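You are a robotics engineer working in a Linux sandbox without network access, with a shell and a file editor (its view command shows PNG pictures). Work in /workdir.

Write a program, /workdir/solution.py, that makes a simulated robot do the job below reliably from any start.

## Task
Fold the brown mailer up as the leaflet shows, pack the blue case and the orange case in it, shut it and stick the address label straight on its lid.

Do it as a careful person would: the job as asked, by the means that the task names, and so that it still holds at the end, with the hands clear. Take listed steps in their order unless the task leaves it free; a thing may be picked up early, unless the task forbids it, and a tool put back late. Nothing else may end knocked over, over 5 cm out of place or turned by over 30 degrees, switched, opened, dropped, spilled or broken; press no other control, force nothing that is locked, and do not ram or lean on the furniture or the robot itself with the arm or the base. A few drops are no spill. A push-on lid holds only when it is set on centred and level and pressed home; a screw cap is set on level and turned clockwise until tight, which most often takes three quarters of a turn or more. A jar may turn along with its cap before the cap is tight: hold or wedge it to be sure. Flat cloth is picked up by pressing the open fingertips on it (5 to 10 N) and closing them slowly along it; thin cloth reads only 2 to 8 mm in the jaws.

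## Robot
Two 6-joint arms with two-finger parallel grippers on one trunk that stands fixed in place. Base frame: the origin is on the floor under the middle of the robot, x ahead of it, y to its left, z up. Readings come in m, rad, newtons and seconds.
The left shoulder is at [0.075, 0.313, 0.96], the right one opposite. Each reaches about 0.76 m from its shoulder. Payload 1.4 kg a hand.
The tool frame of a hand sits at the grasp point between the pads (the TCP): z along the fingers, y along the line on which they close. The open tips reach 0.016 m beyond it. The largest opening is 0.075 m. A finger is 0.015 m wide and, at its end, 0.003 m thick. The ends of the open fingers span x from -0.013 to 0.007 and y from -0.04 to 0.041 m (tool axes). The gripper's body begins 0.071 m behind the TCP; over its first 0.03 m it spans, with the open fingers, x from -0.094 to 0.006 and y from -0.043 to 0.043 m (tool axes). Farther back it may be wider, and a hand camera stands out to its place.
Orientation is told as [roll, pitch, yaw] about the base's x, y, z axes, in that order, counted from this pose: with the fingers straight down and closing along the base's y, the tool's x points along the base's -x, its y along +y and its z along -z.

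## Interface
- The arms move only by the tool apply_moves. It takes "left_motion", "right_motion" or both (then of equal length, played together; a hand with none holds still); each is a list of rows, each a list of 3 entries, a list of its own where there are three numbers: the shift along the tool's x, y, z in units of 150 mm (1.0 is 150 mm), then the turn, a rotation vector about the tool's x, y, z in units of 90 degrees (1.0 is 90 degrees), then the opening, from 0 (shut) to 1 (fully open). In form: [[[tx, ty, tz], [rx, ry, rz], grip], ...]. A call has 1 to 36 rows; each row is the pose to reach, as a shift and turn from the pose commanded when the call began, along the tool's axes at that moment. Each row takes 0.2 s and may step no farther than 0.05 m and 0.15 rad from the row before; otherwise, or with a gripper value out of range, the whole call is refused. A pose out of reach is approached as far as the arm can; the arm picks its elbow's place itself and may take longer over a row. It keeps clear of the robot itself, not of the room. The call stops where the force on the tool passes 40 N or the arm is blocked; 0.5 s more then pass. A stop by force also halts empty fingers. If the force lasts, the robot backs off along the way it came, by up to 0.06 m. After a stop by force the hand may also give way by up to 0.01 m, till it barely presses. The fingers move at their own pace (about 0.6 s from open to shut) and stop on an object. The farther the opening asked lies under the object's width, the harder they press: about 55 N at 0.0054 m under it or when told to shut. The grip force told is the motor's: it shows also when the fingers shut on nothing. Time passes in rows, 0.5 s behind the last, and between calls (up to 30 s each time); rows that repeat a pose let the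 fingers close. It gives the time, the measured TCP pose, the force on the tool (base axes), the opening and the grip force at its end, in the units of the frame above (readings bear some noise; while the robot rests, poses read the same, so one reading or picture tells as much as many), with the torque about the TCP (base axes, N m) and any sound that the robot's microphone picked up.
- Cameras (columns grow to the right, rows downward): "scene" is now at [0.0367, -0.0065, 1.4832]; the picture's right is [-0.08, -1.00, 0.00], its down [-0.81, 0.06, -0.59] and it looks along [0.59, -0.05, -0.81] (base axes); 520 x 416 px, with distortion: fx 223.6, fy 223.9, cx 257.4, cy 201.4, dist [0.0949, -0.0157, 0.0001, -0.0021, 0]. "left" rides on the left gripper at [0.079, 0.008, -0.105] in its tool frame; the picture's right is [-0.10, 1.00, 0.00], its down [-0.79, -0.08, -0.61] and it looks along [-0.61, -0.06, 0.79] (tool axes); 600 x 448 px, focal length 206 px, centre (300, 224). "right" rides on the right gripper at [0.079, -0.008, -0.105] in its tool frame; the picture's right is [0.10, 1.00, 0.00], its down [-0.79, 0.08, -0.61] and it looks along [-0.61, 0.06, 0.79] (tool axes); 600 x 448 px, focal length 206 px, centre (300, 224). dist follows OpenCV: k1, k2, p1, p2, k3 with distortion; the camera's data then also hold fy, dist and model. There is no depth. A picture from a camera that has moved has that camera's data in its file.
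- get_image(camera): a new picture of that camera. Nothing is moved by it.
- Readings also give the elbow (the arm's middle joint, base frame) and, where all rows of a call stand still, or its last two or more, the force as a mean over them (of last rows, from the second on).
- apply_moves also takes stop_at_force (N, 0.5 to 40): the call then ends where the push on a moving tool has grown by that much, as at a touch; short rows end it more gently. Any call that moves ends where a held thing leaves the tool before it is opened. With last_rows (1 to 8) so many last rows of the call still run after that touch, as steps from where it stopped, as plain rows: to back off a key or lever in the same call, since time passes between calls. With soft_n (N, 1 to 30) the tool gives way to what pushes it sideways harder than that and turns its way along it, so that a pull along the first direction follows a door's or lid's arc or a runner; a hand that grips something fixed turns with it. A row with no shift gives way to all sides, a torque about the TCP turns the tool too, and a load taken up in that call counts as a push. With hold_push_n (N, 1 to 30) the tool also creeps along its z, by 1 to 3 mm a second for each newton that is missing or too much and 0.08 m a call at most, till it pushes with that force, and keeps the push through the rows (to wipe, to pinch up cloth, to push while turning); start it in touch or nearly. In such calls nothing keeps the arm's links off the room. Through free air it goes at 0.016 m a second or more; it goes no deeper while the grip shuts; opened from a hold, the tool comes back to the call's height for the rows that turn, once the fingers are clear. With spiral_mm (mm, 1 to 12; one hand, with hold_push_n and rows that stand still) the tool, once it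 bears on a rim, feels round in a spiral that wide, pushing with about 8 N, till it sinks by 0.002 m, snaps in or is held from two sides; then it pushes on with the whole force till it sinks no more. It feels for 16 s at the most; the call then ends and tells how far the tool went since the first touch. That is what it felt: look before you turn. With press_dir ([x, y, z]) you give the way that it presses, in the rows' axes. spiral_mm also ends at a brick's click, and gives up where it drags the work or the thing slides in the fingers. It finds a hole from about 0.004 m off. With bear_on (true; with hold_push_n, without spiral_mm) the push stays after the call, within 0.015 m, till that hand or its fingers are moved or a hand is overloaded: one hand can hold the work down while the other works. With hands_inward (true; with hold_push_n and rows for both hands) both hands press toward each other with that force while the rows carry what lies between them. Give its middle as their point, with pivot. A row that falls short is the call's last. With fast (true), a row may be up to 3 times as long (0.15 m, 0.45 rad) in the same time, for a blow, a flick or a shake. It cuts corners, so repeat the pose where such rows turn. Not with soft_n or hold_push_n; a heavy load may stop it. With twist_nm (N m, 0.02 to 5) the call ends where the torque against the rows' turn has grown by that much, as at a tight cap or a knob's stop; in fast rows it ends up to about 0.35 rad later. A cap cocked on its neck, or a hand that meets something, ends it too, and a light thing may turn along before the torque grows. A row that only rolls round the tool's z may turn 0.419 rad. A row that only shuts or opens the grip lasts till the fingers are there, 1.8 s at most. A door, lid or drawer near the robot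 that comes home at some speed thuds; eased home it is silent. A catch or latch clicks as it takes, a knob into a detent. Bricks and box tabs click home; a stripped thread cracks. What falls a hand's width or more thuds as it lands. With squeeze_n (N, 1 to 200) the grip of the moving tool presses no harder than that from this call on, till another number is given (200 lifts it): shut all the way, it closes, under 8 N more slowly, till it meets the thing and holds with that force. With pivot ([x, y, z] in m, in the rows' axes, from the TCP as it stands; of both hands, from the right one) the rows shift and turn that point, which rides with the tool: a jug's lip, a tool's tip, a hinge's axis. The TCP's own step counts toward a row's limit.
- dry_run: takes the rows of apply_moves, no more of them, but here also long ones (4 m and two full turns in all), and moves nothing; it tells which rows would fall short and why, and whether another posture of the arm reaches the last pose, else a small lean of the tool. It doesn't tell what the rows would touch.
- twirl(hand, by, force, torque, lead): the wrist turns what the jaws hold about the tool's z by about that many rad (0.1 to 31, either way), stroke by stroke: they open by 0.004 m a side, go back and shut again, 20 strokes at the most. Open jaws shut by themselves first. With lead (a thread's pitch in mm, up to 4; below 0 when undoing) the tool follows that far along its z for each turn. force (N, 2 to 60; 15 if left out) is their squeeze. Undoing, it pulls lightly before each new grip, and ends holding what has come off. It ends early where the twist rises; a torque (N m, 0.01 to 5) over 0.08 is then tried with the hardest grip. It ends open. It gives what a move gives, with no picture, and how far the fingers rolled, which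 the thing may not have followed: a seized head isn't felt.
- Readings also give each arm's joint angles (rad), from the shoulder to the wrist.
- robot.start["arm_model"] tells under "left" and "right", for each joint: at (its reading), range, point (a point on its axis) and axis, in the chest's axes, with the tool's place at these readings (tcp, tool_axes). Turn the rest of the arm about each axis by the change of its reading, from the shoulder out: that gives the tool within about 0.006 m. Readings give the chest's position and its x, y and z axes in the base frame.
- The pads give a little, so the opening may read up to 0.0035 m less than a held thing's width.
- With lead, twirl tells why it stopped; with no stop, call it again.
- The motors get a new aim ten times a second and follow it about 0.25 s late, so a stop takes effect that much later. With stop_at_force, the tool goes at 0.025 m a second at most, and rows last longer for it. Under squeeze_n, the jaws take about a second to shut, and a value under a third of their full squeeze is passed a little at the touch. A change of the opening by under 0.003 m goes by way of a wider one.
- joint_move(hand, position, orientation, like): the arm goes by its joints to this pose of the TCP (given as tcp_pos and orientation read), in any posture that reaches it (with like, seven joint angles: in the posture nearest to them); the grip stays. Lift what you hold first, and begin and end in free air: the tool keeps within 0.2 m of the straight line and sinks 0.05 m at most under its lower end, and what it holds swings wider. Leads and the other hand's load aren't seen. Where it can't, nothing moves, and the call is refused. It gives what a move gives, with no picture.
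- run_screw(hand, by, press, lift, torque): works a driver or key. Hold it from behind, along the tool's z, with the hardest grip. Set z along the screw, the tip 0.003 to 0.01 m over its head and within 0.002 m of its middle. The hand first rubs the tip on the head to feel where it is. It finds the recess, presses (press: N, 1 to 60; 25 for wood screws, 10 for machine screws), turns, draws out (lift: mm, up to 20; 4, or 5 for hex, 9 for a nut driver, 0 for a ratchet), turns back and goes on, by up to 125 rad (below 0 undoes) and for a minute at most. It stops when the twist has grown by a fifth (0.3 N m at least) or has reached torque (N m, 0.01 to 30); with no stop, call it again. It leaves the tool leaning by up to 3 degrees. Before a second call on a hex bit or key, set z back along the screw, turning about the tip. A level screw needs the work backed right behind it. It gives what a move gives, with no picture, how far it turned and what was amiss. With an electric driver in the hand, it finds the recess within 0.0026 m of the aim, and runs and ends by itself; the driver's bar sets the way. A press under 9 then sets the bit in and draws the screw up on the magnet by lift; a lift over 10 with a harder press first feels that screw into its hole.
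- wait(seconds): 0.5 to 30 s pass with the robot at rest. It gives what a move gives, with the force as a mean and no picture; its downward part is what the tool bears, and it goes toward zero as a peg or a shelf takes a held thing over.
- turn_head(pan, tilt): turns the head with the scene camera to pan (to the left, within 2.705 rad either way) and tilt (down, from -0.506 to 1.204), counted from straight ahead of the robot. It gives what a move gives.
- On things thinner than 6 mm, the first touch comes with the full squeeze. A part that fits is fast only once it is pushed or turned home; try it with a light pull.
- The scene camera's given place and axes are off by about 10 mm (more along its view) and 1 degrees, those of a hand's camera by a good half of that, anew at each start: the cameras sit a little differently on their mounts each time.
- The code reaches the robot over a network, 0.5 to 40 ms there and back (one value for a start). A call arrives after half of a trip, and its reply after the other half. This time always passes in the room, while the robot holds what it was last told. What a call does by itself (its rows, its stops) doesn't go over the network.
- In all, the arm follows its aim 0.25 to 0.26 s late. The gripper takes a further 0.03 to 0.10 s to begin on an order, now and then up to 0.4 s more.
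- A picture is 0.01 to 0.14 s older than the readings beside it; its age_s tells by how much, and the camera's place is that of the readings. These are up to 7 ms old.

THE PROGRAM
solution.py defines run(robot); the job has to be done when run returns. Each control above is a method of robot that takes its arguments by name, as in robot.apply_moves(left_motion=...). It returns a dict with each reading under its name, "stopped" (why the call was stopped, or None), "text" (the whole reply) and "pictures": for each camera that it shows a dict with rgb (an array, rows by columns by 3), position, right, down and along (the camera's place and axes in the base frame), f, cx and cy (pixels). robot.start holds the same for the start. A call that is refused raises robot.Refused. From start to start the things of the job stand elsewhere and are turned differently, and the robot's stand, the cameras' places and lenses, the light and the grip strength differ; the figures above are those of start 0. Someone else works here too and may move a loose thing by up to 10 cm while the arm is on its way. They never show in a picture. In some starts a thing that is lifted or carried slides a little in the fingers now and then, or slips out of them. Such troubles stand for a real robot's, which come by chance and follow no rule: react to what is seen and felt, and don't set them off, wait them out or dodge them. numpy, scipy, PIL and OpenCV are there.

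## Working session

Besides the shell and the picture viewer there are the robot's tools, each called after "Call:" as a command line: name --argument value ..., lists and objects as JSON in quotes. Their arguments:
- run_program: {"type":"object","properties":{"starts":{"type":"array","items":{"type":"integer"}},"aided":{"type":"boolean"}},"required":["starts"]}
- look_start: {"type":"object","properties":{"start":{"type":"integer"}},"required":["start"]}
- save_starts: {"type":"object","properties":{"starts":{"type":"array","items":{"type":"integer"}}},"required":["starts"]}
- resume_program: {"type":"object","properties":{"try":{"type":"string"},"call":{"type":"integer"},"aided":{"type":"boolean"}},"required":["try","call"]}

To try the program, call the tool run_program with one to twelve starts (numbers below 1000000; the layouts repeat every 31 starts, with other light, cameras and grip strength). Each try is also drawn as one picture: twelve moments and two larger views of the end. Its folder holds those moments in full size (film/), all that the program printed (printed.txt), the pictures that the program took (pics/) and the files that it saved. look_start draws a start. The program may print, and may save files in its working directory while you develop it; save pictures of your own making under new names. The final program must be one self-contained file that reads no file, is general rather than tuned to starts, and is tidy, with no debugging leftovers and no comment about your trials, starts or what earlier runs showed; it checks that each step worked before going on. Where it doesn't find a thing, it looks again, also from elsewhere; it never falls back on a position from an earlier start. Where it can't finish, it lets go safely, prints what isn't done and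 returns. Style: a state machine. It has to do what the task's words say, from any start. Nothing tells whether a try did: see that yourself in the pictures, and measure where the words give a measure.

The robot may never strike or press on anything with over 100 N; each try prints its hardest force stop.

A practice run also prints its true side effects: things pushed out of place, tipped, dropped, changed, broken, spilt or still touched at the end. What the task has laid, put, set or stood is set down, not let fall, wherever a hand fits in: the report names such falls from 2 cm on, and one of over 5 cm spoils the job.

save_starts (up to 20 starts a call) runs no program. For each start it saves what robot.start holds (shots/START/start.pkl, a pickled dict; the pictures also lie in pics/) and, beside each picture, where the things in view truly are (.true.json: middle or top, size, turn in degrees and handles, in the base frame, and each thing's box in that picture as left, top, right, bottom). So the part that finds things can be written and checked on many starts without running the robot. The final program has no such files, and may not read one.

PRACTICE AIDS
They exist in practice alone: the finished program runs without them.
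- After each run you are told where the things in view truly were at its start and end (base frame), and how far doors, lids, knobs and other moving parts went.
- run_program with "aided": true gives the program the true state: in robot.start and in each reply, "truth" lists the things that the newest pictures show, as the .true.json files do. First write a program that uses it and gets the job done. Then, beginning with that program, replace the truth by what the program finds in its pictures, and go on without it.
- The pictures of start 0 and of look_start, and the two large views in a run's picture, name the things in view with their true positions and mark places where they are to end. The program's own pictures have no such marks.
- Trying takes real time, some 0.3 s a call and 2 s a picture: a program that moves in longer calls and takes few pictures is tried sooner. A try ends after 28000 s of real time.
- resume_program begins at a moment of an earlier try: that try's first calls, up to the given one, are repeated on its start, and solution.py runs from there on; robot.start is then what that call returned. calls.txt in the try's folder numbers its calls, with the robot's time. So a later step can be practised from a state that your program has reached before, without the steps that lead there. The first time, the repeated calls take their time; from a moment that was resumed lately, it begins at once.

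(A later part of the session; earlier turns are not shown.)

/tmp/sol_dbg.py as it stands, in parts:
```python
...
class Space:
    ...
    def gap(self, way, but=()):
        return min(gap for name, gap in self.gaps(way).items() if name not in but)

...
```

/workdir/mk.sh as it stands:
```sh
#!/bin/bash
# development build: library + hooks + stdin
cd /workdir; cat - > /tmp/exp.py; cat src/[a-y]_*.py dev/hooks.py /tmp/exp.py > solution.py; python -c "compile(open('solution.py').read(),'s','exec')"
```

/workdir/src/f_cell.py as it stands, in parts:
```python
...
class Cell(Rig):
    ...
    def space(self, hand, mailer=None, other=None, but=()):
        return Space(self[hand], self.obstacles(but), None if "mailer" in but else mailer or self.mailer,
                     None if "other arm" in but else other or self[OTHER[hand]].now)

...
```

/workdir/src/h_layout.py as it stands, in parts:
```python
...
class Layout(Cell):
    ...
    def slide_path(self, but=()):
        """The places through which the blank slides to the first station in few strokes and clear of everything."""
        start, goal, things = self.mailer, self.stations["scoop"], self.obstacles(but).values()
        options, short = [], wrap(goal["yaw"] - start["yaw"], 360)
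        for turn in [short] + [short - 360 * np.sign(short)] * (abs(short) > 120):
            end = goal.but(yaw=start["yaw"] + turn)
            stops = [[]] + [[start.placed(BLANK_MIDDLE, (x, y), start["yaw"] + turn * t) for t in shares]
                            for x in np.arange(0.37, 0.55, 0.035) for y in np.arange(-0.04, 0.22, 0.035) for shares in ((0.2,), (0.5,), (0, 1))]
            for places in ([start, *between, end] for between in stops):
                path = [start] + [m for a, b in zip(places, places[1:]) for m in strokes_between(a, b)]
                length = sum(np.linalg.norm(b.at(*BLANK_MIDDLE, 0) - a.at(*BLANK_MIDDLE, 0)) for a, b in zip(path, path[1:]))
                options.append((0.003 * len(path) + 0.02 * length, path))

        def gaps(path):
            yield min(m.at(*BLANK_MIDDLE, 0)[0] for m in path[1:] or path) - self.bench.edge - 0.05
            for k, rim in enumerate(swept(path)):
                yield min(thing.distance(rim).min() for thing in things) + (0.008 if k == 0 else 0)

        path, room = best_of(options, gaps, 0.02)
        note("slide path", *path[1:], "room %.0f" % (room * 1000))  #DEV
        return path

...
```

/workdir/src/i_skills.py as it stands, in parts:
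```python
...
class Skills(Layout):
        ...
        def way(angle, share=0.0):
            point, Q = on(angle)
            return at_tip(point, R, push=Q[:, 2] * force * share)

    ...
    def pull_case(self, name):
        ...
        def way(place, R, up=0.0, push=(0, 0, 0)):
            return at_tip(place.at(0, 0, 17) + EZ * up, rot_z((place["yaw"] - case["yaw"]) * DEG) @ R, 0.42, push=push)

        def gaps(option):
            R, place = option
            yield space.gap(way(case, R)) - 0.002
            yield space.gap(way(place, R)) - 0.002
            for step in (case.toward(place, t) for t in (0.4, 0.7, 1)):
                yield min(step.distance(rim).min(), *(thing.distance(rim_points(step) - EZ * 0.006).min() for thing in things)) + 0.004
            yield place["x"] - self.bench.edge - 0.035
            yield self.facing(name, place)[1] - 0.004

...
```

```bash
cd /workdir; cat src/j_job.py
```

```text
# ---------------------------------------------------------------- the job, as a state machine

class Job(Skills):
    """Each state is a method that does one step, checks it and names the next state."""

    def __init__(self, robot):
        super().__init__(robot)
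        self.grasp = FRONT_GRASP
        self.packed = []

    # ------------------------------------------------------------ getting ready

    def look_round(self):
        self.take(self.robot.turn_head(pan=0.0, tilt=1.0))
        self.park("right", "left")
        view = self.look()
        fit = self.find_blank(view, LOOSE)
        self.mailer = fit.thing
        if self.sight_blank(view) is None:
            raise Trouble("the flat mailer isn't to be seen")
        self.survey(view)
        self.calibrate()
        self.survey(self.look())
        for name in STATIONS:
            self.choose_station(name, but=CASES)
        return "clear_cases"

    def clear_cases(self):
        self.measure()
        for name in CASES:
            self.spot_case(name)
        balls = self.work_balls()
        for name in sorted(CASES, key=lambda name: self.cases[name]["x"]):
            room = (self.cases[name].distance(balls[:, :3]) - balls[:, 3]).min()
            if room < 0.012:
                place, better = self.parking_place(name, balls)
                if better > room + 0.004:
                    self.move_case(name, place)
        self.park()
        for name in CASES:
            self.spot_case(name)
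        return "slide_blank"

    def slide_blank(self):
        self.measure()
        for _ in range(9):
            if apart(self.mailer, self.stations["scoop"]) < 0.014:
                return "pinch_side"
            self.slide_stroke(self.slide_path()[1])
        raise Trouble("the blank doesn't slide to its place")

    # ------------------------------------------------------------ front and back wall

    def pinch_side(self):
        """Work a finger under the end of the left side, which is limp enough for that, while the right hand holds the blank."""
        m = self.mailer
        point = m.at(40, -10, 3)
        R = self.best_axes("right", [(m, point + EZ * 0.001, end_way(m, 0, 123, 10, 0.6))], ("floor", "table"), m.R @ heading(-20, 62, 0, -1), (0, 15, 28, 40))
        self.go("left", end_way(m, 0, 123, 10, 0.6, above=25))
        self.go("right", at_tip(point + EZ * 0.025, R))
        m = self.confirm()
        self.press_on(at_tip(m.at(40, -10, 3), R), "right", 16)
        self.run("left", end_way(m, 0, 122, 10, 0.6, above=5), end_way(m, 0, 122, 10, 0.6, down=1.5), end_way(m, 0, 115, 10, 0.6, inward=2, down=2),
                 end_way(m, 0, 115, 10, 0.6, inward=3.5, down=2), step=0.007, ramp=1)
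        self.run("left", end_way(m, 0, 115, 10, 0.6, inward=3), end_way(m, 9, 115, 10, 0.6, inward=3, up=0.5),
                 end_way(m, 3, 115, 10, 0.6, inward=2), end_way(m, 3, 124, 10, 0.6), step=0.01)
        self.run("left", end_way(m, 3, 128, 42, 0.3), step=0.02)
        self.run("left", end_way(m, 0, 124, 42, 0.3, down=1.2), end_way(m, 0, 112, 42, 0.3, inward=1, down=1.2), end_way(m, 0, 110, 45, 0.3, inward=2, down=1),
                 end_way(m, 2, 106, 60, 0.3, inward=2), end_way(m, 3, 98, 60, 0.3, inward=2), step=0.005, ramp=1)
        self.run("left", end_way(m, 12, 98, 62, 0.3, inward=2, up=0.5), end_way(m, 12, 96, 62, 0.3, inward=2, up=0.5), step=0.008)
        R = self["left"].goal.R
        finger = finger_toward(R, -EZ)
        tip = self["left"].tip(finger)
        self.run("left", at_tip(tip, R, 0.3, finger, m.way(1, 0, 0.5)), at_tip(tip, R, 0.04, finger, 0.5 * EZ))
        if self.shut("left") < 1.2:
            raise Trouble("the left hand didn't get under the blank")
        self.lift_off("right")
        return "take_front"

    def take_front(self):
        """Lift the blank by its left side, and hand its front wall to the right hand."""
        m, station, way = self.mailer, self.stations["handover"], self["left"].goal
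        self.go("right", handover_way(station, hanging(station), 0.9).back(0.075))
        over = turned(way, m.middle, EZ * wrap(station["yaw"] - m["yaw"], 360) * DEG, station.middle - m.middle)
        self.run("left", way.but(EZ * 0.03), over.but(EZ * 0.04), lifted_way(station), step=0.02)
        self.wait(1.5)
        self.mailer = hanging(station)
        sway = {"x": 0.01, "y": 0.012, "z": 0.012, "yaw": 5, "roll": 6, "pitch": 6, "back": 3, "left outer": 6, "left inner": 8}
        self.run("right", handover_way(station, self.measure(sway, ("scene", "right")), 0.9).back(0.045), step=0.02)
        way = handover_way(station, self.measure(sway, ("scene", "right")), 0.9)
        self.run("right", way, step=0.015)
        self.run("right", way.but(grip=0.16), rest=1)
        self.run("left", self["left"].goal.but(grip=0.6), rest=1)
        gap = self.shut("right")
        self.run("left", self["left"].goal.back(0.04))
        if gap < 1.2:
            raise Trouble("the right hand missed the front wall")
        return "raise_floor"

    def measure_grasp(self, free, cameras=("scene", "right")):
        """See the mailer, and with it where the right hand holds the front wall."""
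        R, t = self.measure(free, cameras).frames["front"]
        (x, y, _), fingers = (self["right"].tip() - t) @ R * 1000, self["right"].pose[1][:, 2] @ R
        self.grasp = x, -FLOOR_Y - y, np.degrees(np.arctan2(-fingers[0], fingers[1]))
        note("grasp", np.array(self.grasp))  #DEV

    def hold_front(self, *steps, **options):
        """Take the front wall through (mailer, push) pairs."""
        self.run("right", *[front_way(m, self.grasp, push) for m, push in steps], **options)
        self.mailer = steps[-1][0]
        if self["right"].gap < 0.0012:
            raise Trouble("the front wall has slipped out of the right hand")

    def raise_floor(self):
        """Stand the floor up about the back crease, while the left hand holds the back wall down."""
        self.hold_front((self.stations["raising"].but(plate=20, front=8, z=0.008), (0, 0)), step=0.015)
        self.mailer = m = self.stations["raising"].but(z=0.035, pitch=-17, back=7, front=8)
        self.measure_grasp({"z": 0.01, "pitch": 4, "roll": 3, "front": 4, "back": 4})
        m = self.mailer
        m = Mailer(plate=20, front=8).placed((0, FLOOR_Y), m.at(0, FLOOR_Y, 0), m["yaw"])
        point = m.at(-25, 80, 3)
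        scenes = [(m.but(plate=a), point + EZ * 0.001, front_way(m.but(plate=a), self.grasp)) for a in (20, 82)]
        R = self.best_axes("left", scenes, ("back", "lid", "table"), m.R @ aim(lean(15, 126), rot_z(200 * DEG)[:, 0]), (0, 15, 28, 40))
        self.go("left", at_tip(point + EZ * 0.04, R))
        self.run_both({"left": at_tip(point + EZ * 0.014, R), "right": front_way(m, self.grasp)}, step=0.012)
        self.press_on(at_tip(point, R), "left", 16)
        self.mailer = m.but(plate=22, front=5)
        self.measure_grasp({"plate": 3, "front": 4, "lid": 3})
        m = self.mailer.but(front=3, lid=0)
        for plate in (35, 60, 82):
            c, s = np.cos(plate * DEG), np.sin(plate * DEG)
            self.hold_front((m.but(plate=plate), (2 * s + plate / 20 * c, 2 * c - plate / 20 * s)), step=0.015)
        self.lift_off("left", 0.02)
        self.park("left")
        return "crease_back"

    def crease_back(self):
        """Turn the blank to where the right hand can bend the back crease right over, and then to where its sides are folded."""
        m, there = self.mailer.but(yaw=wrap(self.mailer["yaw"], 360), front=2), self.stations["creasing"]
        self.hold_front((m.but(plate=76, z=0.005), (0, 0)), *[(spun(m, there, t).but(plate=76 + 10 * t, z=0.008), (0, 0)) for t in np.linspace(0, 1, 7)])
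        for plate, push in ((88, (0, -2)), (95, (1.5, -6)), (108, (1, -6)), (120, (0, -6)), (132, (-1, -5)), (143, (-1.5, -5))):
            self.hold_front((there.but(plate=plate), push), step=0.012)
        self.wait(3)
        self.hold_front((there.but(plate=120), (0, -3)), (there.but(plate=100, z=0.008), (0, 0)))
        m = self.stations["left"]
        self.hold_front(*[(spun(there, m, t ** 4).placed((0, FLOOR_Y), spun(there, m, t ** 4).at(0, FLOOR_Y, 0), there["yaw"] + (m["yaw"] - there["yaw"]) * t)
                           .but(plate=84 - 36 * t ** 0.5, front=2, z=0.01), (0, 0)) for t in np.linspace(0, 1, 6)])
        self.hold_front((m.but(plate=36, front=4, z=0.004), (0, 0)), (m.but(plate=20, front=24), (0, -2)), (m.but(front=52), (0, -3)),
                        (m.but(front=75), (0, -4)), (m.but(front=92), (0, -5)), step=0.015)
        self.fold(back=72, front=90)
        self.measure_grasp({"back": 8, "lid": 3, "front": 3})
        return "left_ears"

    # ------------------------------------------------------------ the sides

    def fold_ears(self, hand):
        s = -SIDE[hand]
        for wall, k in (("back", 1), ("front", -1)):
            usual = aim(lean(40, 90 - 90 * s - 25 * k * s), -s * EX)
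            self.overbend(hand, "%s %s ear" % (hand, wall), (s * (EAR_X + 31), k * (FLOOR_Y + 27)), 158, 1.3, usual, (20, 30, 40, 50, 60),
                          [self.mailer.but(back=92)] * (wall == "back"))

    def left_ears(self):
        self.hold_front((self.mailer.but(front=92), (0, -12)), ramp=4)
        self.fold_ears("left")
        self.measure({"back": 6, "lid": 3})
        return "left_side"

    def under_side(self, hand, tipped):
        """Tip the box with the other hand, so that a fingertip gets under a side that lies flat, and set it down again."""
        m, other = self.mailer, OTHER[hand]
        self.go(hand, side_way(m, hand, 0, 0, 60, r=76, y=-20, off=0, above=20))
        hold = self.ease(other)
        self.run(other, tipped(hold, 1), step=0.02)
        self.run(hand, side_way(m, hand, 0, 0, 60, r=36, y=-20, off=0, above=13), step=0.015)
        self.run_both({hand: [side_way(m, hand, 20, 0, 60, y=-16, press=1), side_way(m, hand, 25, 0, 59, press=1.3), side_way(m, hand, 30, 0, 56, press=1.3)],
                       other: [tipped(hold, 0.5), hold, hold.but(push=-14 * EZ)]}, step=0.012, ramp=5)

    def stand_side(self, hand, **options):
        m = self.mailer
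        self.run(hand, side_way(m, hand, 50, 0, 42, press=1.2), side_way(m, hand, 70, 0, 25, press=1.3), side_way(m, hand, 90, 5, 10, press=1.5), step=0.012, **options)

    def nudge_back(self):
        """Push the back wall upright by the lid's left wing; it has sagged since it was creased."""
        m = self.mailer
        states = [m.but(back=angle) for angle in (m["back"] - 10, m["back"], 80, 92)]
        spots = [state.on("left wing", -88, 140, -6) for state in states]
        scenes = [(max(state, m, key=lambda m: m["back"]), point, None) for state, (point, _) in zip(states, spots)]
        R = self.best_axes("left", scenes, ("left wing",), m.R @ aim(lean(45, 170), -EY), (20, 30, 40, 50, 60))
        ways = [at_tip(point, R, push=Q[:, 2] * force) for (point, Q), force in zip(spots, (0, 0.2, 0.4, 0.5))]
        self.go("left", ways[0])
        self.run("left", *ways[1:], step=0.015, rest=2)
        self.run("left", ways[2].back(0), ways[1].back(0), ways[1].back(0).but(m.way(-0.05, 0, 0)), step=0.015)
        self.fold(back=81)

    def roll_side(self, hand):
        """Roll a side over the ears and squeeze it, till the tab of its inner wall is in the floor."""
        m = self.mailer
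        self.stand_side(hand)
        self.run(hand, side_way(m, hand, 92, 30, 5, r=36, off=4, press=2), step=0.012)
        for rolled, r, outside, pull in ((60, 34, 0, (-2, -2)), (80, 34, 18, (-1.5, -3)), (95, 34, 16, (-1.5, -3.5)), (112, 34, 12, (-1.5, -4)),
                                         (128, 35, 2, (-1, -4)), (150, 39, 2, (0, -2)), (162, 44, 2, (0, -1))):
            inside = abs(m.own(side_way(m, hand, 92, rolled, 0, r, off=0).tip)[0])
            grip = (85 + outside - inside) / 75 if outside else 0.6
            self.run(hand, side_way(m, hand, 92, rolled, 0, r, off=0, grip=grip, pull=pull), step=0.012)
        way = side_way(m, hand, 92, 180, 0, r=43, off=0, grip=0.14).but(grip=0)
        self.run(hand, way, rest=5, squeeze_n=20)
        self.run(hand, way, rest=2, squeeze_n=6)
        self.run(hand, way.but(push=-15 * EZ), rest=2, ramp=4)
        self.fold(side_done(hand))
        if not 5 < self[hand].gap * 1000 < 16:
            raise Trouble("the %s side didn't roll over" % hand)

    def seat_side(self, hand, clicks):
        """Press on the ridge of a side whose tab hasn't clicked home yet."""
        m, s = self.mailer, -SIDE[hand]
        for y in (-5, 10, -18):
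            if self.clicks > clicks:
                return
            if self[hand].goal.grip == 0 and self[hand].gap > 0.004:
                self.let_go(hand, 0.4, 0.08)
            point = m.at(s * 80.5, y, 59)
            touching = [hand + part for part in (" top", " outer", " inner", " front ear", " back ear")]
            R = self.best_axes(hand, [(m, point, None), (m, point + EZ * 0.04, None)], touching, m.R @ astride(hand, 0, 10), (0, 20, 30))
            self.go(hand, at_tip(point + EZ * 0.03, R))
            self.press_on(at_tip(point, R), hand, 16)
            self.wait(0.5)
            self.lift_off(hand)
        if self.clicks == clicks:
            raise Trouble("the tab of the %s side didn't click home" % hand)

    def left_side(self):
        m, clicks = self.mailer, self.clicks
        self.under_side("left", lambda hold, share: hold.but(EZ * 0.04 * share))
        m = self.measure({"back": 4, "left outer": 10} | self.side_guess("left", 30))
        self.stand_side("left", rest=3)
        self.run("left", side_way(m, "left", 60, 0, 30), side_way(m, "left", 35, 0, 50), side_way(m, "left", 35, 0, 50, r=80), step=0.015)
        self.fold(side_folds("left", 50, 0))
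        self.nudge_back()
        m = self.mailer
        self.go("left", side_way(m, "left", 35, 0, 50, r=80))
        self.run("left", side_way(m, "left", 35, 0, 50))
        self.roll_side("left")
        self.seat_side("left", clicks)
        return "swap_hands"

    def side_guess(self, hand, outer):
        self.fold(side_folds(hand, outer, 0))
        return {hand + " inner": 8}

    def swap_hands(self):
        """Hold the box by its finished side, and carry it to where the right hand has room."""
        if self["left"].gap > 0.004 and self["left"].goal.grip == 0:
            self.run("left", side_grip(self.mailer, "left", 0.5), rest=1, squeeze_n=200)
            self.shut("left", 50)
        else:
            self.take_side("left")
        self.let_go("right", 0.25, 0.07)
        self.fold(front=83)
        self.go("right", PARK["right"].but([0.05, 0.12, 0]))
        self.carry_box(self.stations["right"])
        self.run("left", self["left"].goal.but(push=-12 * EZ), ramp=4)
        self.measure({"back": 3, "lid": 3})
        return "right_side"

    def right_side(self):
        clicks = self.clicks
        self.fold_ears("right")
        m = self.measure({"back": 3, "lid": 3})
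        self.under_side("right", lambda hold, share: turned(hold, m.at(-85, 0, 0), m.way(0, -12 * DEG * share, 0)).but(push=-3 * EZ))
        self.measure({"back": 3, "right outer": 10} | self.side_guess("right", 30))
        self.roll_side("right")
        self.seat_side("right", clicks)
        if self["right"].gap > 0.004:
            self.let_go("right", 0.4, 0.08)
        self.park("right")
        self.choose_station("closing")
        self.carry_box(self.stations["closing"])
        self.let_go("left", 0.45, 0.08)
        self.fold(BOXED)
        return "pack"

    # ------------------------------------------------------------ packing and closing

    def pack(self):
        self.park()
        for name, x in zip(sorted(CASES), (30, -30)):
            if name not in self.packed:
                self.spot_case(name)
                self.measure({"back": 3, "lid": 3})
                case = self.take_case(name)
                self.run("left", case_grip(case, 0).but(EZ * 0.075), step=0.025)
                m = self.confirm({"back": 3, "lid": 3})

                def way(y, z, grip=0.0):
                    return case_grip(Case(x=m.at(x, y, 0)[0], y=m.at(x, y, 0)[1], z=z / 1000, yaw=m["yaw"]), grip)

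                self.go("left", way(-8, 76))
                self.run("left", way(6, 62), way(6, 40), way(4, 10), way(4, 3).but(push=-1.5 * EZ), step=0.012, rest=1)
                self.run("left", way(4, 3, 0.69), rest=1, squeeze_n=200)
                self.run("left", way(2, 30, 0.69), way(-8, 85, 0.69), step=0.02)
                self.packed.append(name)
                self.park("left")
        return "fold_wings"

    def hold_flap(self, hand):
        way = flap_grip(self.mailer.but(flap=max(10, self.mailer["flap"])), hand, 25, 14, 0.8)
        self.go(hand, way.back(0.06))
        self.run(hand, way, step=0.015)
        self.fold(lid=-1, flap=28)
        if self.shut(hand, 40, flap_grip(self.mailer, hand, 20, 12, 0)) < 1.2:
            raise Trouble("the %s hand missed the tuck flap" % hand)
        self.run(hand, flap_grip(self.mailer, hand, 20, 12, 0, (0, -3)))

    def fold_wings(self):
        for hand in ("right", "left"):
            s = -SIDE[hand]
            self.measure({"back": 3, "lid": 4, "flap": 6})
            self.hold_flap(OTHER[hand])
            self.measure({"back": 3, "lid": 5, "flap": 8})
            self.overbend(hand, hand + " wing", (s * (LID_X + 32), 160), 172, 2.2, aim(lean(50, 90 - 100 * s), -s * EX), (30, 45, 60, 75))
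            self.fold({hand + " wing": 95})
            self.park(hand)
            if hand == "right":
                self.let_go("left", 0.8, 0.07)
                self.fold(lid=0, flap=8, back=83)
                self.park("left")
        return "bend_flap"

    def bend_flap(self):
        """Crease the tuck flap with the right hand, which still holds it."""
        m = self.mailer.but(back=81)
        for lid, tilt in ((-8, 35), (-18, 55), (-22, 72), (-24, 85)):
            self.run("right", flap_grip(m.but(lid=lid, flap=tilt + 9 - lid), "right", tilt, 12, 0, (0.5, -5)), step=0.015)
        self.run("right", flap_grip(m.but(back=83, lid=-3, flap=65), "right", 55, 12, 0), step=0.02)
        self.let_go("right", 0.8, 0.07)
        self.fold(back=83, lid=0, flap=56)
        self.park("right")
        self.measure({"back": 3, "lid": 4, "flap": 10})
        return "tuck_lid"

    def tuck_lid(self):
        """Hold the flap bent between the left fingertips and bring the lid down, then press it shut with the right hand."""
        m = self.mailer.but(back=83, lid=0)
        self.go("left", flap_press(m, 5, 1, off=25))
        self.run("left", flap_press(m, 5, 1, off=4), step=0.01)
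        for lid, flap, tilt, grip, press, down in ((5, m["flap"] + 16, 5, 1, 0.3, 1.5), (8, 95, 0, 0.9, 1, 2), (8, 112, 0, 0.65, 1.3, 2)):
            self.run("left", flap_press(m.but(lid=lid, flap=flap), tilt, grip, press=press, down=down), step=0.01)
        for back, lid, flap, tilt, down, forward in ((84, 8, 130, 0, 2, 0), (85, 10, 140, 0, 2, 0), (90, 20, 140, 8, 3, 0.5), (90, 32, 140, 16, 3, 0.5), (90, 45, 132, 20, 2.5, 0),
                                                     (90, 56, 120, 20, 2.5, 0), (90, 65, 110, 20, 2.5, 0), (90, 73, 104, 20, 2.5, 0)):
            self.run("left", flap_span(m.but(back=back, lid=lid, flap=flap), tilt, 32 if lid < 60 else 26, down, forward), step=0.01)
        self.mailer = m = m.but(lid=84, flap=86)
        self.go("right", lid_press(m, off=25), margin=0.005)
        self.run("right", lid_press(m, off=4), lid_press(m, press=3), step=0.008)
        way = self["left"].goal.back(0, 0.9)
        self.run("left", way.but(m.way(0, -0.012, 0.006)), way.but(m.way(-0.02, -0.015, 0.06)), step=0.01)
        self.park("left")
        self.run("right", lid_press(m.but(lid=90), press=3), lid_press(m.but(lid=95), press=4), lid_press(m.but(lid=97), press=6), step=0.008, rest=1)
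        way = self["right"].goal
        self.run("right", way.but(m.way(0, -0.008, 0), push=m.way(0, -2.5, -6)), step=0.004, rest=2)
        self.lift_off("right", 0.05)
        self.fold(SHUT)
        self.park()
        self.measure({"back": 3, "lid": 5})
        return "take_label"

    # ------------------------------------------------------------ the label

    def take_label(self):
        self.find_label(self.look())
        self.go("right", label_way(self.label, 0, -62, 13, 0.5))
        fit = Fit(self.label, [self.look("right")], {"x": 0.004, "y": 0.004, "yaw": 3}, "bright")
        note("label", self.label, fit)  #DEV
        label = self.label
        self.run("right", label_way(label, 0, -24, 1, 0.5), step=0.01)
        self.shut("right", 20)
        self.run("right", *[label_way(label, 0, y, z, 0) for y, z in ((-24, 13), (-20, 25), (-14, 45), (-10, 75))], step=0.005)
        return "stick_label"

    def stick_label(self):
        m = self.measure()
        self.go("right", label_way(m, LABEL_X, -8, 120, 0, 30))
        self.look("right")
        self.run("right", label_way(m, LABEL_X, -8, 95, 0, 30), label_way(m, LABEL_X, -9, 87, 0, 30), step=0.006)
        self.run("right", label_way(m, LABEL_X, -13, 76, 0, 27), label_way(m, LABEL_X, -14, 67, 0), label_way(m, LABEL_X, -14, 62, 0, down=1), step=0.004, rest=1)
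        self.go("left", wipe_way(m, LABEL_X, 30, 85), margin=0.008)
        self.run("left", wipe_way(m, LABEL_X, 30, 64), wipe_way(m, LABEL_X, 30, 58, 2), wipe_way(m, LABEL_X, 30, 58, 6), step=0.006, rest=1)
        self.run("right", label_way(m, LABEL_X, -14, 67, 0.16), rest=1, squeeze_n=200)
        self.run("right", label_way(m, LABEL_X, -35, 68, 0.16), label_way(m, LABEL_X, -50, 80, 0.16), step=0.004)
        self.park("right")
        self.run("left", wipe_way(m, LABEL_X, 5, 58, 6), wipe_way(m, LABEL_X, -24, 58, 6), step=0.006)
        self.lift_off("left", 0.05)
        self.park()
        self.look()
        return None

    def work(self, state="look_round"):
        while state:
            dev_state(self, state)  #DEV
            try:
                state = getattr(self, state)()
            except Moved as trouble:
                note("MOVED", trouble)  #DEV
                if state not in ("clear_cases", "slide_blank", "pack"):
                    raise
                self.park()
```

```bash
cd /workdir; cat dev/hooks.py dev/fake.py dev/lib.py dev/show.py dev/crop.py
```

```text
# ---- development hooks
import pickle, time, os, traceback
np.set_printoptions(precision=1, suppress=True, linewidth=250)
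LOG = open('log.txt', 'a')
TRUTH, CLOCK, VIEWS = {}, [0.0], []
def true_state(name):
    t = TRUTH.get(name)
    return t and dict(x=t['centre'][0], y=t['centre'][1], yaw=t['yaw'])
def true_folds():
    return {n[13:].replace('wall top','top').replace(' wall','').replace('lid wing','wing').replace('tuck ',''): t['now'] for n, t in TRUTH.items() if 'now' in t and 'mailer' in n}
short = lambda n: ''.join(w[0] for w in n.split()) if ' ' in n else n
def show(a):
    if isinstance(a, Fit): return '%s n%d/%.2f' % (show(a.thing), a.count, a.share) + ' sd ' + ' '.join('%.1f' % (v * (1000 if k in 'xyz' else 1)) for k, v in a.spread.items())
    if isinstance(a, Thing): return '<' + ' '.join('%s %.0f' % (short(k), v * (1000 if k in ('x', 'y', 'z') else 1)) for k, v in a.state.items() if not isinstance(a, Mailer) or k in ('x', 'y', 'z', 'yaw', 'roll', 'pitch', 'plate', 'front', 'back', 'lid', 'flap')) + '>'
    if isinstance(a, float): return '%.3f' % a
    return str(a).replace('array', '').replace('\n', '')
def note(*a): print('%4.0f' % CLOCK[0], *map(show, a), file=LOG, flush=True)
def dev_truth(reply):
    if 'truth' in reply: TRUTH.update({t['name']: t for t in reply['truth']})
SEEN = {}
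def dev_folds(force=False):
    out = []
    for k, v in sorted(true_folds().items()):
        if abs(v - SEEN.get(k, 0)) > 2.5 or (force and abs(v) > 3): SEEN[k] = v; out.append('%s %.0f' % (short(k), v))
    return ' '.join(out)
def dev_off(m):
    t = TRUTH.get('brown mailer')
    if not t or not m: return ''
    R, c = m.frames['floor']; d = (np.array(t['centre']) - (c + R[:, 2] * .0012)) @ rot_z(m['yaw'] * DEG) * 1000
    return 'm %.0f %.0f %.0f' % tuple(d) + (' %.0fd' % wrap(t['yaw'] - m['yaw'], 360) if t['tilt'] < 60 else '') + (' t%d' % t['tilt'] if t['tilt'] else '')
LAST = {}
def dev_reply(rig, reply):
    CLOCK[0] = reply.get('time', CLOCK[0]); dev_truth(reply); LAST['n'] = LAST.get('n', 0) + 1
    for l in reply['text'].split('\n'):
        if l and (':' not in l or any(k in l for k in ('reach', 'sound', 'heard', 'click', 'stop'))) and 'so far' not in l: note('   >>', l[:200])
def dev_moved(rig, paths, ok):
    names = [f.name for f in traceback.extract_stack() if f.name not in ('run', 'run_both', 'move', 'dev_moved', 'work', '<module>', '<lambda>')]
    m = getattr(rig, 'mailer', None); folds = dev_folds()
    if not m or ('go' in names and not folds and ok) or 'calibrate' in names: return
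    o = ['  .' + names[-1][:10]]
    for h in paths:
        a = rig[h]; Z = rot_z(m['yaw'] * DEG); w = paths[h][-1]
        o.append('%s(%.0f %.0f %.0f) lag(%.0f %.0f %.0f) g%.1f' % (h[0], *((a.tip() - m.middle * [1, 1, 0] - EZ * TABLE) @ Z * 1000), *((a.tip() - w.tip) @ Z * 1000), a.gap * 1000))
    note(*o, folds, '|', dev_off(m))
def dev_fit(cell, fit, free):
    T = true_folds(); m = fit.thing
    note('  fit n%d/%.2f' % (fit.count, fit.share), dev_off(m), *['%s %.0f(%s)' % (short(k), m[k] * (1000 if k in 'xyz' else 1), '%.0f' % T[k] if k in T else '') for k in free or {} if k not in ('x', 'y', 'yaw')])
STOP = []
class Halt(Exception): pass
def dev_state(cell, state):
    note('STATE', state, 'at', cell.mailer, dev_folds(True)); dev_save('at_%s' % state, freeze(cell.__dict__) | {'_time': cell.reply['time']})
    if state in STOP: raise Halt()
def dev_run(robot, stop=(), state=None, path=None):
    STOP.extend(stop); job = Job(robot); dev_truth(robot.start)
    if path:
        d = thaw(pickle.load(open(path, 'rb'))); job.__dict__.update(d); dev_truth(robot.start)
        for a in job.arms.values(): a.update(robot.start) if 'left_tcp_pos' in robot.start else None
    try: job.work(*[state] * bool(state)); note('DONE', dev_folds(True))
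    except Halt: note('HALT')
    except Exception as e: note('FAIL', repr(e), [(f.name, f.lineno) for f in traceback.extract_tb(e.__traceback__)][2:], dev_folds(True))
    return job
def dev_view(cell, camera, view, reply):
    dev_truth(reply)
    if 'truth' in reply or True:
        v = dict(view.__dict__); v['rgb'] = cv2.imencode('.png', np.uint8(np.clip(view.rgb + .5, 0, 255)))[1]; v['open'] = cv2.imencode('.png', np.uint8(view.open))[1]
        n = len(VIEWS); VIEWS.append(camera); view.number = n
        with open('views.pkl', 'ab') as f: pickle.dump(dict(n=n, t=CLOCK[0], camera=camera, view=v, belief=cell.mailer and cell.mailer.state, truth=dict(TRUTH)), f)
def dev_save(name, data): pickle.dump(data, open(name + '.pkl', 'wb'))
def freeze(o):
    if isinstance(o, Thing): return ('thing', type(o).__name__, o.state)
    if isinstance(o, (Way, Arm, Bench)): return ('object', type(o).__name__, freeze(o.__dict__))
    if isinstance(o, dict): return {k: freeze(v) for k, v in o.items() if k not in ('robot', 'reply')}
    if isinstance(o, list): return [freeze(v) for v in o]
    return o
def thaw(o):
    if isinstance(o, tuple) and o and isinstance(o[0], str) and o[0] == 'thing': return globals()[o[1]](**o[2])
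    if isinstance(o, tuple) and o and isinstance(o[0], str) and o[0] == 'object':
        x = object.__new__(globals()[o[1]]); x.__dict__.update(thaw(o[2])); return x
    if isinstance(o, dict): return {k: thaw(v) for k, v in o.items()}
    if isinstance(o, list): return [thaw(v) for v in o]
    return o
def dev_keep(cell, name):
    dev_save(name, freeze(cell.__dict__)); note('kept', name, cell.reply['time'])
def compare(cell, tag=''):
    o = [tag]
    for name, t in (('brown mailer', cell.mailer), ('blue case', cell.cases.get('blue')), ('orange case', cell.cases.get('orange')), ('address label', cell.label)):
        s = true_state(name)
        if s and t: o.append('%s %.0f %.0f %.1f' % (name[:4], (t['x'] - s['x']) * 1e3, (t['y'] - s['y']) * 1e3, wrap(t['yaw'] - s['yaw'], 180)))
    note('belief-truth', *o)
# kinematic smoke test: no physics, no perception.  usage: fake.py RUNDIR/at_STATE.pkl | shot number
import sys; sys.path.insert(0,'/workdir/dev')
from lib import *
os.makedirs('/tmp/fake',exist_ok=True); os.chdir('/tmp/fake')
class Fake:
    class Refused(Exception): pass
    def __init__(s): s.start=pickle.load(open('/workdir/shots/13/start.pkl','rb')); s.r=dict(s.start,text='',stopped=None); s.t=0
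    def apply_moves(s,**k):
        s.r=dict(s.r)
        for h in HANDS:
            if h+'_motion' in k:
                rows=k[h+'_motion']; assert len(rows)<=36; t,r,g=rows[-1]; p,R=job[h].told
                s.r[h+'_tcp_pos']=p+R@t*0.15; s.r[h+'_orientation']=Rotation.from_matrix(R@rot(np.array(r)*np.pi/2)@DOWN).as_euler('xyz')
                names=[f.name for f in traceback.extract_stack()]
                if g>0: s.r[h+'_finger_gap']=g*.075
                elif 'squeeze_n' in k: s.r[h+'_finger_gap']=.044 if 'take_case' in names else .009 if {'roll_side','take_side','swap_hands'}&set(names) else .0023
                elif job[h].goal.grip>0: s.r[h+'_finger_gap']=0.
                if 'roll_side' in names: job.clicks+=1
        s.t+=0.2*len(rows)+0.5; s.r['time']=s.t; return s.r
    def turn_head(s,**k): return s.r
    def wait(s,seconds): s.t+=seconds; return s.r
f=Fake(); job=Job(f); job.__dict__.update(thaw(pickle.load(open(sys.argv[1],'rb'))))
for h in HANDS:
    f.r[h+'_tcp_pos']=job[h].read[0]; f.r[h+'_orientation']=Rotation.from_matrix(job[h].read[1]@DOWN).as_euler('xyz'); f.r[h+'_finger_gap']=job[h].gap
Job.look=lambda s,camera='scene':None; Job.measure=lambda s,*a,**k:s.mailer; Job.spot_case=lambda s,n:None; Job.check_case=lambda s,n,c:c; Job.find_case=lambda s,*a:None
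Job.find_label=lambda s,v:None
def mg(s,*a): pass
Job.measure_grasp=mg
_Fit=Fit
class Fit(_Fit):
    def __init__(s,t,*a): s.thing=t; s.count=99; s.share=1; s.spread={}
def dev_moved(rig,paths,ok):
    names=[f.name for f in traceback.extract_stack() if f.name not in ('run','run_both','move','dev_moved','work','<module>')]
    for h,path in paths.items():
        sp=rig.space(h,but=('mailer',)); G=[sp.gaps(w) for w in path]; n,g=min(((n,g) for x in G for n,g in x.items() if n!='table'),key=lambda a:a[1])
        if g<0.003: note('   tight',names[-1],h,n,'%.0f'%(g*1000))
def dev_state(cell,state): note('STATE',state,'cpu %.0f'%time.process_time()) if V else None
V=len(sys.argv)>3
if not V:
    _note=note
    def note(*a):
        if a[0].strip() in('tight','FAIL','DONE') or (a[0]=='axes' and int(a[3].split()[1])<5): _note(*a)
if not job.__dict__.get('stations'):
    for name in STATIONS: job.choose_station(name,but=CASES)
try: job.work(sys.argv[2]); note('DONE','cpu %.0f'%time.process_time())
except Exception as e: note('FAIL',repr(e),[(f.name,f.lineno) for f in traceback.extract_tb(e.__traceback__)][2:])
import sys,os,glob,pickle,json,time
exec(compile(''.join(open(f).read() for f in sorted(glob.glob('/workdir/src/[a-y]_*.py')))+open('/workdir/dev/hooks.py').read().replace("open('log.txt', 'a')","sys.stdout"),'lib','exec'))
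def overlay(view,things,scale=1,crop=None):
    im=cv2.resize(np.uint8(np.clip(view.rgb[...,::-1]*(0.7+0.3*view.open[...,None]),0,255)),None,fx=scale,fy=scale,interpolation=cv2.INTER_CUBIC); U=[]
    for t,col in things:
        i,p,n=skyline(view,t,rim_of(t)); u=(view.project(carried(t.slabs(),i,p))+.5)*scale-.5 if len(i) else []; U+=list(u)
        for q in u: cv2.circle(im,tuple(np.int32(q*8)),5,col,-1,cv2.LINE_AA,3)
    if crop and U:
        U=np.array(U); c=(U.min(0)+U.max(0))/2; s=max(np.ptp(U[:,0])/crop[0],np.ptp(U[:,1])/crop[1])*1.25; s=max(s,.6)
        im=cv2.warpAffine(im,np.array([[1/s,0,crop[0]/2-c[0]/s],[0,1/s,crop[1]/2-c[1]/s]]),crop,flags=cv2.INTER_AREA)
    elif crop: im=cv2.resize(im,crop)
    return im
def sheet(ims,n=5,f='/workdir/my/a.png',names=None):
    ims=[i.copy() for i in ims]
    for i,t in zip(ims,names or []): cv2.putText(i,str(t),(3,14),0,.45,(0,255,0),1)
    while len(ims)%n: ims.append(ims[0]*0)
    cv2.imwrite(f,np.vstack([np.hstack(ims[i:i+n]) for i in range(0,len(ims),n)]))
def rundir(n): return sorted(glob.glob('/workdir/runs/%03d_*'%n[0]+str(n[1]) if isinstance(n,tuple) else '/workdir/runs/%03d_*'%n))[0]
def load_views(d):
    out=[]
    with open(d+'/views.pkl','rb') as f:
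        while True:
            try: r=pickle.load(f)
            except EOFError: return out
            v=object.__new__(View); v.__dict__.update(r['view']); v.rgb=np.float32(cv2.imdecode(v.rgb,-1)); v.open=np.float32(cv2.imdecode(v.open,-1)); r['view']=v; out.append(r)
def load_cell(path,cls=None):
    c=object.__new__(cls or globals().get('Job',Cell)); c.__dict__.update(thaw(pickle.load(open(path,'rb')))); return c
import sys,glob,cv2,numpy as np,os
# usage: show.py runprefix [names...|last N] ; hand pictures turned upright
d=sorted(glob.glob(f'/workdir/runs/{int(sys.argv[1]):03d}_*'))[0]
fs=sorted(glob.glob(d+'/pics/*.png'))
a=sys.argv[2:]
if a[0]=='last': fs=fs[-int(a[1]):]
elif a[0]=='film': fs=sorted(glob.glob(d+'/film/*.png'))
else: fs=[f for n in a for f in fs if int(os.path.basename(f).split('_')[0])==int(n)]
ims=[]
for f in fs:
    im=cv2.imread(f)
    if 'scene' in f or 'film' in f:
        h,w=im.shape[:2]; im=cv2.resize(im[int(h*.27):int(h*.27)+int(w*.44*448/600),int(w*.28):int(w*.72)],(600,448),interpolation=cv2.INTER_CUBIC)
    else: im=cv2.rotate(im,cv2.ROTATE_180)
    cv2.putText(im,os.path.basename(f)[:-4],(3,18),0,0.6,(0,255,0),2); ims.append(im)
n=2 if len(ims) in(2,4) else min(3,len(ims))
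while len(ims)%n: ims.append(ims[0]*0)
o=np.vstack([np.hstack(ims[i:i+n]) for i in range(0,len(ims),n)])
if o.shape[1]>1500: o=cv2.resize(o,None,fx=0.8,fy=0.8,interpolation=cv2.INTER_AREA)
cv2.imwrite('/workdir/my/a.png',o)
import sys,glob,cv2,numpy as np,os,json
# usage: crop.py run x,y,z halfwidth_m picnos...  : upright crops around a point
d=sorted(glob.glob(f'/workdir/runs/{int(sys.argv[1]):03d}_*'))[0]; P=np.array(eval(sys.argv[2])); hw=float(sys.argv[3]); ims=[]
fs=sorted(glob.glob(d+'/pics/*.png')); a=sys.argv[4:]
fs=fs[-int(a[1]):] if a[0]=='last' else [f for f in fs if a[0] in f] if a[0] in('left','right','scene') else [f for n in a for f in fs if int(os.path.basename(f).split('_')[0])==int(n)]
for f in fs:
    j=json.load(open(f[:-4]+'.json')); im=cv2.imread(f); c=np.array(j['position']); z=(P-c)/np.linalg.norm(P-c); x=np.cross(z,[0,0,1.]); x/=np.linalg.norm(x); y=np.cross(z,x)
    u,v=np.meshgrid(np.linspace(-hw,hw,380),np.linspace(-hw*.75,hw*.75,285)); D=P-c+u[...,None]*x+v[...,None]*y
    a_,b_=D@j['right']/(D@j['along']),D@j['down']/(D@j['along']); k=j.get('dist') or [0,0]; r2=a_*a_+b_*b_; s=1+k[0]*r2+k[1]*r2*r2
    F=j.get('f',j.get('fx')); o=cv2.remap(im,np.float32(j['cx']+F*a_*s),np.float32(j['cy']+F*b_*s),cv2.INTER_CUBIC); cv2.putText(o,os.path.basename(f)[:-4],(3,14),0,0.45,(0,255,0),1); ims.append(o)
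n=min(4,len(ims))
while len(ims)%n: ims.append(ims[0]*0)
cv2.imwrite('/workdir/my/a.png',np.vstack([np.hstack(ims[i:i+n]) for i in range(0,len(ims),n)]))
```

```bash
cd /workdir; python - <<'E'
s=open('src/h_layout.py').read()
s=s.replace("for turn in [short] + [short - 360 * np.sign(short)] * (abs(short) > 120):","for turn in (short, short - 360 * np.sign(short)) if abs(short) > 120 else (short,):")
open('src/h_layout.py','w').write(s)
E
ls runs/078*; timeout 500 python dev/fake.py /workdir/runs/078_start5/cal.pkl clear_cases v 2>&1 | tail -80
```

```text
runs/078_start0:
cal.pkl
calls.txt
film
film.png
log.txt
pics
printed.txt
sightings.pkl
solution.py
views.pkl

runs/078_start12:
calls.txt
film
film.png
log.txt
pics
printed.txt
solution.py
views.pkl

runs/078_start17:
calls.txt
film
film.png
log.txt
pics
printed.txt
sightings.pkl
solution.py
views.pkl

runs/078_start2:
cal.pkl
calls.txt
film
film.png
log.txt
pics
printed.txt
sightings.pkl
solution.py
views.pkl

runs/078_start22:
cal.pkl
calls.txt
film
film.png
log.txt
pics
printed.txt
sightings.pkl
solution.py
views.pkl

runs/078_start4:
cal.pkl
calls.txt
film
film.png
log.txt
pics
printed.txt
sightings.pkl
solution.py
views.pkl

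runs/078_start5:
cal.pkl
calls.txt
film
film.png
log.txt
pics
printed.txt
sightings.pkl
solution.py
views.pkl

runs/078_start9:
cal.pkl
calls.txt
film
film.png
log.txt
pics
printed.txt
sightings.pkl
solution.py
views.pkl
 305   .roll_side r(120 -65 -53) lag(40 -57 -67) g9.0  | 
 306   .ease r(79 -3 19) lag(-1 5 6) g9.0  | 
 307   .let_go r(79 -3 19) lag(-1 5 6) g30.0  | 
 308   .let_go r(81 -47 86) lag(1 -2 2) g30.0  | 
 313 station closing <x 430 y 60 yaw -90> room 22
 316   .carry_box l(-9 -29 -1) lag(-8 -19 -15) g9.0  | 
 316   .ease l(-77 4 18) lag(3 4 4) g9.0  | 
 317   .let_go l(-77 4 18) lag(3 4 4) g33.8  | 
 318   .let_go l(-81 -36 87) lag(-1 -2 1) g33.8  | 
 318 STATE pack at <x 430 y 60 yaw -90 front 82 back 83> 
 326   .take_case l(-292 95 3) lag(3 -3 -5) g67.5  | 
 327   .shut l(-292 95 3) lag(3 -3 -5) g44.0  | 
 328   .pack l(-293 100 88) lag(2 2 5) g44.0  | 
 334   .pack l(26 -3 1) lag(-4 -7 -10) g44.0  | 
 335   .pack l(30 4 11) lag(0 0 0) g51.8  | 
 337   .pack l(32 -7 98) lag(2 1 5) g51.8  | 
 346   .take_case l(-322 186 2) lag(3 -2 -6) g67.5  | 
 347   .shut l(-322 186 2) lag(3 -2 -6) g44.0  | 
 348   .pack l(-323 190 89) lag(2 2 6) g44.0  | 
 355   .pack l(-34 -4 2) lag(-4 -8 -9) g44.0  | 
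 356   .pack l(-30 4 11) lag(0 0 -0) g51.8  | 
 357   .pack l(-28 -7 97) lag(2 1 4) g51.8  | 
 361 STATE fold_wings at <x 430 y 60 yaw -90 front 82 back 83> 
 366   .hold_flap l(-24 69 164) lag(1 2 -1) g60.0  | 
 367   .shut l(-25 66 160) lag(-0 0 -2) g2.3  | 
 368   .hold_flap l(-34 51 140) lag(-9 -14 -22) g2.3  | 
 368 axes right right wing room 9 off 76
 375   .overbend r(93 47 115) lag(-10 -6 2) g0.0  | 
 376   .follow r(80 33 117) lag(-13 -6 3) g0.0  | 
 377   .follow r(74 33 120) lag(-4 1 4) g0.0  | 
 378   .follow r(61 33 110) lag(-0 -0 -5) g0.0  | 
 379   .follow r(48 39 115) lag(-4 -0 -0) g0.0  | 
 380   .follow r(40 56 113) lag(-1 2 0) g0.0  | 
 380   .follow r(44 57 113) lag(3 3 0) g0.0  | 
 385   .overbend r(89 6 125) lag(0 -1 2) g0.0  | 
 392   .ease l(-24 68 168) lag(1 3 6) g2.3  | 
 393   .let_go l(-24 68 168) lag(1 3 6) g60.0  | 
 394   .let_go l(-60 45 224) lag(-0 1 5) g60.0  | 
 402   .hold_flap r(23 68 164) lag(-2 1 -1) g60.0  | 
 404   .shut r(26 66 160) lag(1 0 -2) g2.3  | 
 404   .hold_flap r(36 53 136) lag(11 -12 -26) g2.3  | 
 404 axes left left wing room 6 off 16
 411   .overbend l(-94 42 114) lag(9 -12 1) g0.0  | 
 412   .follow l(-84 31 117) lag(9 -9 2) g0.0  | 
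 413   .follow l(-76 32 117) lag(2 -1 1) g0.0  | 
 414   .follow l(-62 34 114) lag(-1 0 -2) g0.0  | 
 415   .follow l(-51 42 114) lag(0 3 -1) g0.0  | 
 416   .follow l(-40 58 114) lag(1 4 1) g0.0  | 
 416   .follow l(-43 60 114) lag(-2 7 2) g0.0  | 
 420   .overbend l(-108 24 138) lag(-1 -1 2) g0.0  | 
 426 STATE bend_flap at <x 430 y 60 yaw -90 front 82 back 83 lid -1 flap 28> 
 427   .bend_flap r(40 60 122) lag(15 -19 -35) g2.3  | 
 428   .bend_flap r(41 70 96) lag(16 -21 -52) g2.3  | 
 429   .bend_flap r(39 79 86) lag(14 -17 -56) g2.3  | 
 430   .bend_flap r(34 88 83) lag(9 -10 -54) g2.3  | 
 432   .bend_flap r(24 64 162) lag(-1 1 5) g2.3  | 
 432   .ease r(24 64 162) lag(-1 1 5) g2.3  | 
 433   .let_go r(24 64 162) lag(-1 1 5) g60.0  | 
 434   .let_go r(61 11 192) lag(1 -2 0) g60.0  | 
 439 STATE tuck_lid at <x 430 y 60 yaw -90 front 82 back 83 lid 0 flap 56> 
 444   .tuck_lid l(-10 80 185) lag(2 -1 2) g75.0  | 
 445   .tuck_lid l(-15 58 164) lag(-3 -5 -7) g75.0  | 
 446   .tuck_lid l(-18 43 134) lag(-6 -8 -17) g67.5  | 
 447   .tuck_lid l(-17 40 130) lag(-5 -3 -10) g48.8  | 
 448   .tuck_lid l(-14 35 126) lag(-2 -5 -6) g27.0  | 
 448   .tuck_lid l(-14 33 120) lag(-2 -5 -6) g23.3  | 
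 449   .tuck_lid l(-18 3 106) lag(-6 -13 -12) g23.7  | 
 450   .tuck_lid l(-19 -11 96) lag(-7 -15 -14) g24.2  | 
 451   .tuck_lid l(-18 -18 87) lag(-6 -11 -11) g29.0  | 
 452   .tuck_lid l(-19 -28 71) lag(-7 -12 -13) g37.0  | 
 453   .tuck_lid l(-19 -35 65) lag(-7 -12 -13) g37.4  | 
 454   .tuck_lid l(-20 -37 51) lag(-8 -13 -15) g45.0  | 
 460   .tuck_lid r(55 -33 55) lag(10 -17 -20) g0.0  | 
 462   .tuck_lid l(-32 -37 131) lag(0 2 4) g67.5  | 
 467   .tuck_lid r(64 -38 27) lag(19 -19 -31) g0.0  | 
 468   .tuck_lid r(64 -65 30) lag(19 -38 -28) g0.0  | 
 469   .ease r(43 -23 64) lag(-2 4 6) g0.0  | 
 470   .lift_off r(45 -25 113) lag(-0 2 5) g0.0  | 
 474 STATE take_label at <x 430 y 60 yaw -90 front 88 back 90 lid 90 flap 90> 
 481 FAIL AttributeError("'NoneType' object has no attribute 'tint'") [('take_label', 1967), ('__init__', 717)]
```

```bash
cd /workdir; sed -i 's/^_Fit=Fit$/_Fit=Fit; import lib/' dev/fake.py; sed -i 's/^def dev_moved(rig,paths,ok):/lib.Fit=Fit\ndef dev_moved(rig,paths,ok):/; s/^if not job.__dict__.get/lib.dev_moved=dev_moved; lib.dev_state=dev_state; lib.note=note; lib.dev_reply=lambda *a:None\nif not job.__dict__.get/' dev/fake.py; sed -i "s/if a\[0\].strip() in('tight','FAIL','DONE')/if a[0].strip() in('tight','FAIL','DONE','station','parking','pull','slide path')/" dev/fake.py; for s in 0 2 4; do (echo "== $s"; timeout 500 python dev/fake.py /workdir/runs/078_start$s/cal.pkl clear_cases 2>&1 | tail -40) > /tmp/f$s.txt & done; wait; cat /tmp/f0.txt /tmp/f2.txt /tmp/f4.txt | cut -c1-200
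```

```text
== 0
   0 station scoop <x 460 y 20 yaw -70> room 22
   0 station handover <x 465 y 130 yaw -58> room 20
   0 station raising <x 425 y 60 yaw -66> room 22
   0 station creasing <x 385 y 153 yaw -150> room 22
   0 station left <x 422 y 50 yaw -78> room 22
   0 station right <x 440 y 120 yaw -85> room 22
   0 station closing <x 430 y 60 yaw -90> room 22
   0 slide path <x 453 yaw 262 y 34> <x 460 yaw 290 y 20> room 20
   0 parking blue <x 543 y 355 yaw -60> room 24
   0    tight shut left blue -10
   0 parking orange <x 648 y 355 yaw -90> room 25
   0 pull orange <x 658 y 279 yaw 75> <x 628 y 280 yaw 75> room 10
   0 FAIL Trouble("a pose is out of the left arm's reach") [('clear_cases', 1633), ('move_case', 1553), ('take_case', 1541), ('pull_case', 1525), ('go', 871), ('route', 501)]
== 2
   0 station scoop <x 480 y 20 yaw -70> room 0
   0 station handover <x 515 y 50 yaw -63> room 0
   0 station raising <x 385 y 60 yaw -51> room 22
   0 station creasing <x 365 y 153 yaw -150> room 22
   0 station left <x 512 y -10 yaw -63> room 20
   0 station right <x 440 y 140 yaw -85> room 22
   0 station closing <x 430 y 60 yaw -90> room 22
   0 slide path <x 480 yaw 290 y 20> room 0
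   0 parking orange <x 578 y 325 yaw -90> room 25
   0 pull orange <x 232 y 154 yaw 59> <x 243 y 182 yaw 29> room -2
   0    tight press_on left orange -2
   0    tight pull_case left orange -2
   0    tight pull_case left orange 1
   0 pull orange <x 243 y 182 yaw 29> <x 249 y 211 yaw 29> room 5
   0    tight press_on left orange -2
   0    tight pull_case left orange -2
   0    tight pull_case left orange -2
   0    tight shut left orange -10
   0 parking blue <x 308 y 310 yaw -60> room 15
   0    tight shut left blue -10
   0 slide path <x 480 yaw 290 y 20> room 0
   0 station closing <x 430 y 60 yaw -90> room 22
   0    tight shut left blue -10
   0    tight shut left orange -10
   0 DONE cpu 33
== 4
   0 station scoop <x 430 y 80 yaw -65> room 22
   0 station handover <x 445 y 110 yaw -53> room -2
   0 station raising <x 435 y 80 yaw -76> room 12
   0 station creasing <x 385 y 153 yaw -150> room 22
   0 station left <x 472 y 70 yaw -68> room 22
   0 station right <x 410 y 180 yaw -100> room 22
   0 station closing <x 430 y 60 yaw -90> room 22
   0 slide path <x 430 yaw 295 y 80> room 20
   0 parking blue <x 453 y 400 yaw -90> room 25
   0    tight shut left blue -10
   0 parking orange <x 558 y 355 yaw -90> room 25
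   0    tight shut left orange -10
   0 slide path <x 430 yaw 295 y 80> room 20
   0    tight take_front left bench 1
   0    tight take_front left bench 1
   0    tight take_front left trunk -2
   0    tight hold_front right feeder -11
   0 station closing <x 430 y 60 yaw -90> room 22
   0    tight shut left blue -10
   0    tight shut left orange -10
   0 FAIL Trouble("a pose is out of the right arm's reach") [('take_label', 1966), ('go', 871), ('route', 501)]
```

```bash
cd /workdir; python - <<'E'
s=open('src/i_skills.py').read()
s=s.replace("""            yield space.gap(way(case, R)) - 0.002
""","""            yield space.gap(way(case, R)) - 0.002
            yield space.gap(way(case, R, 0.04)) - 0.002
""")
open('src/i_skills.py','w').write(s)
E
./mk.sh <<< 'def run(robot): dev_run(robot)'
```

```text
(no output)
```

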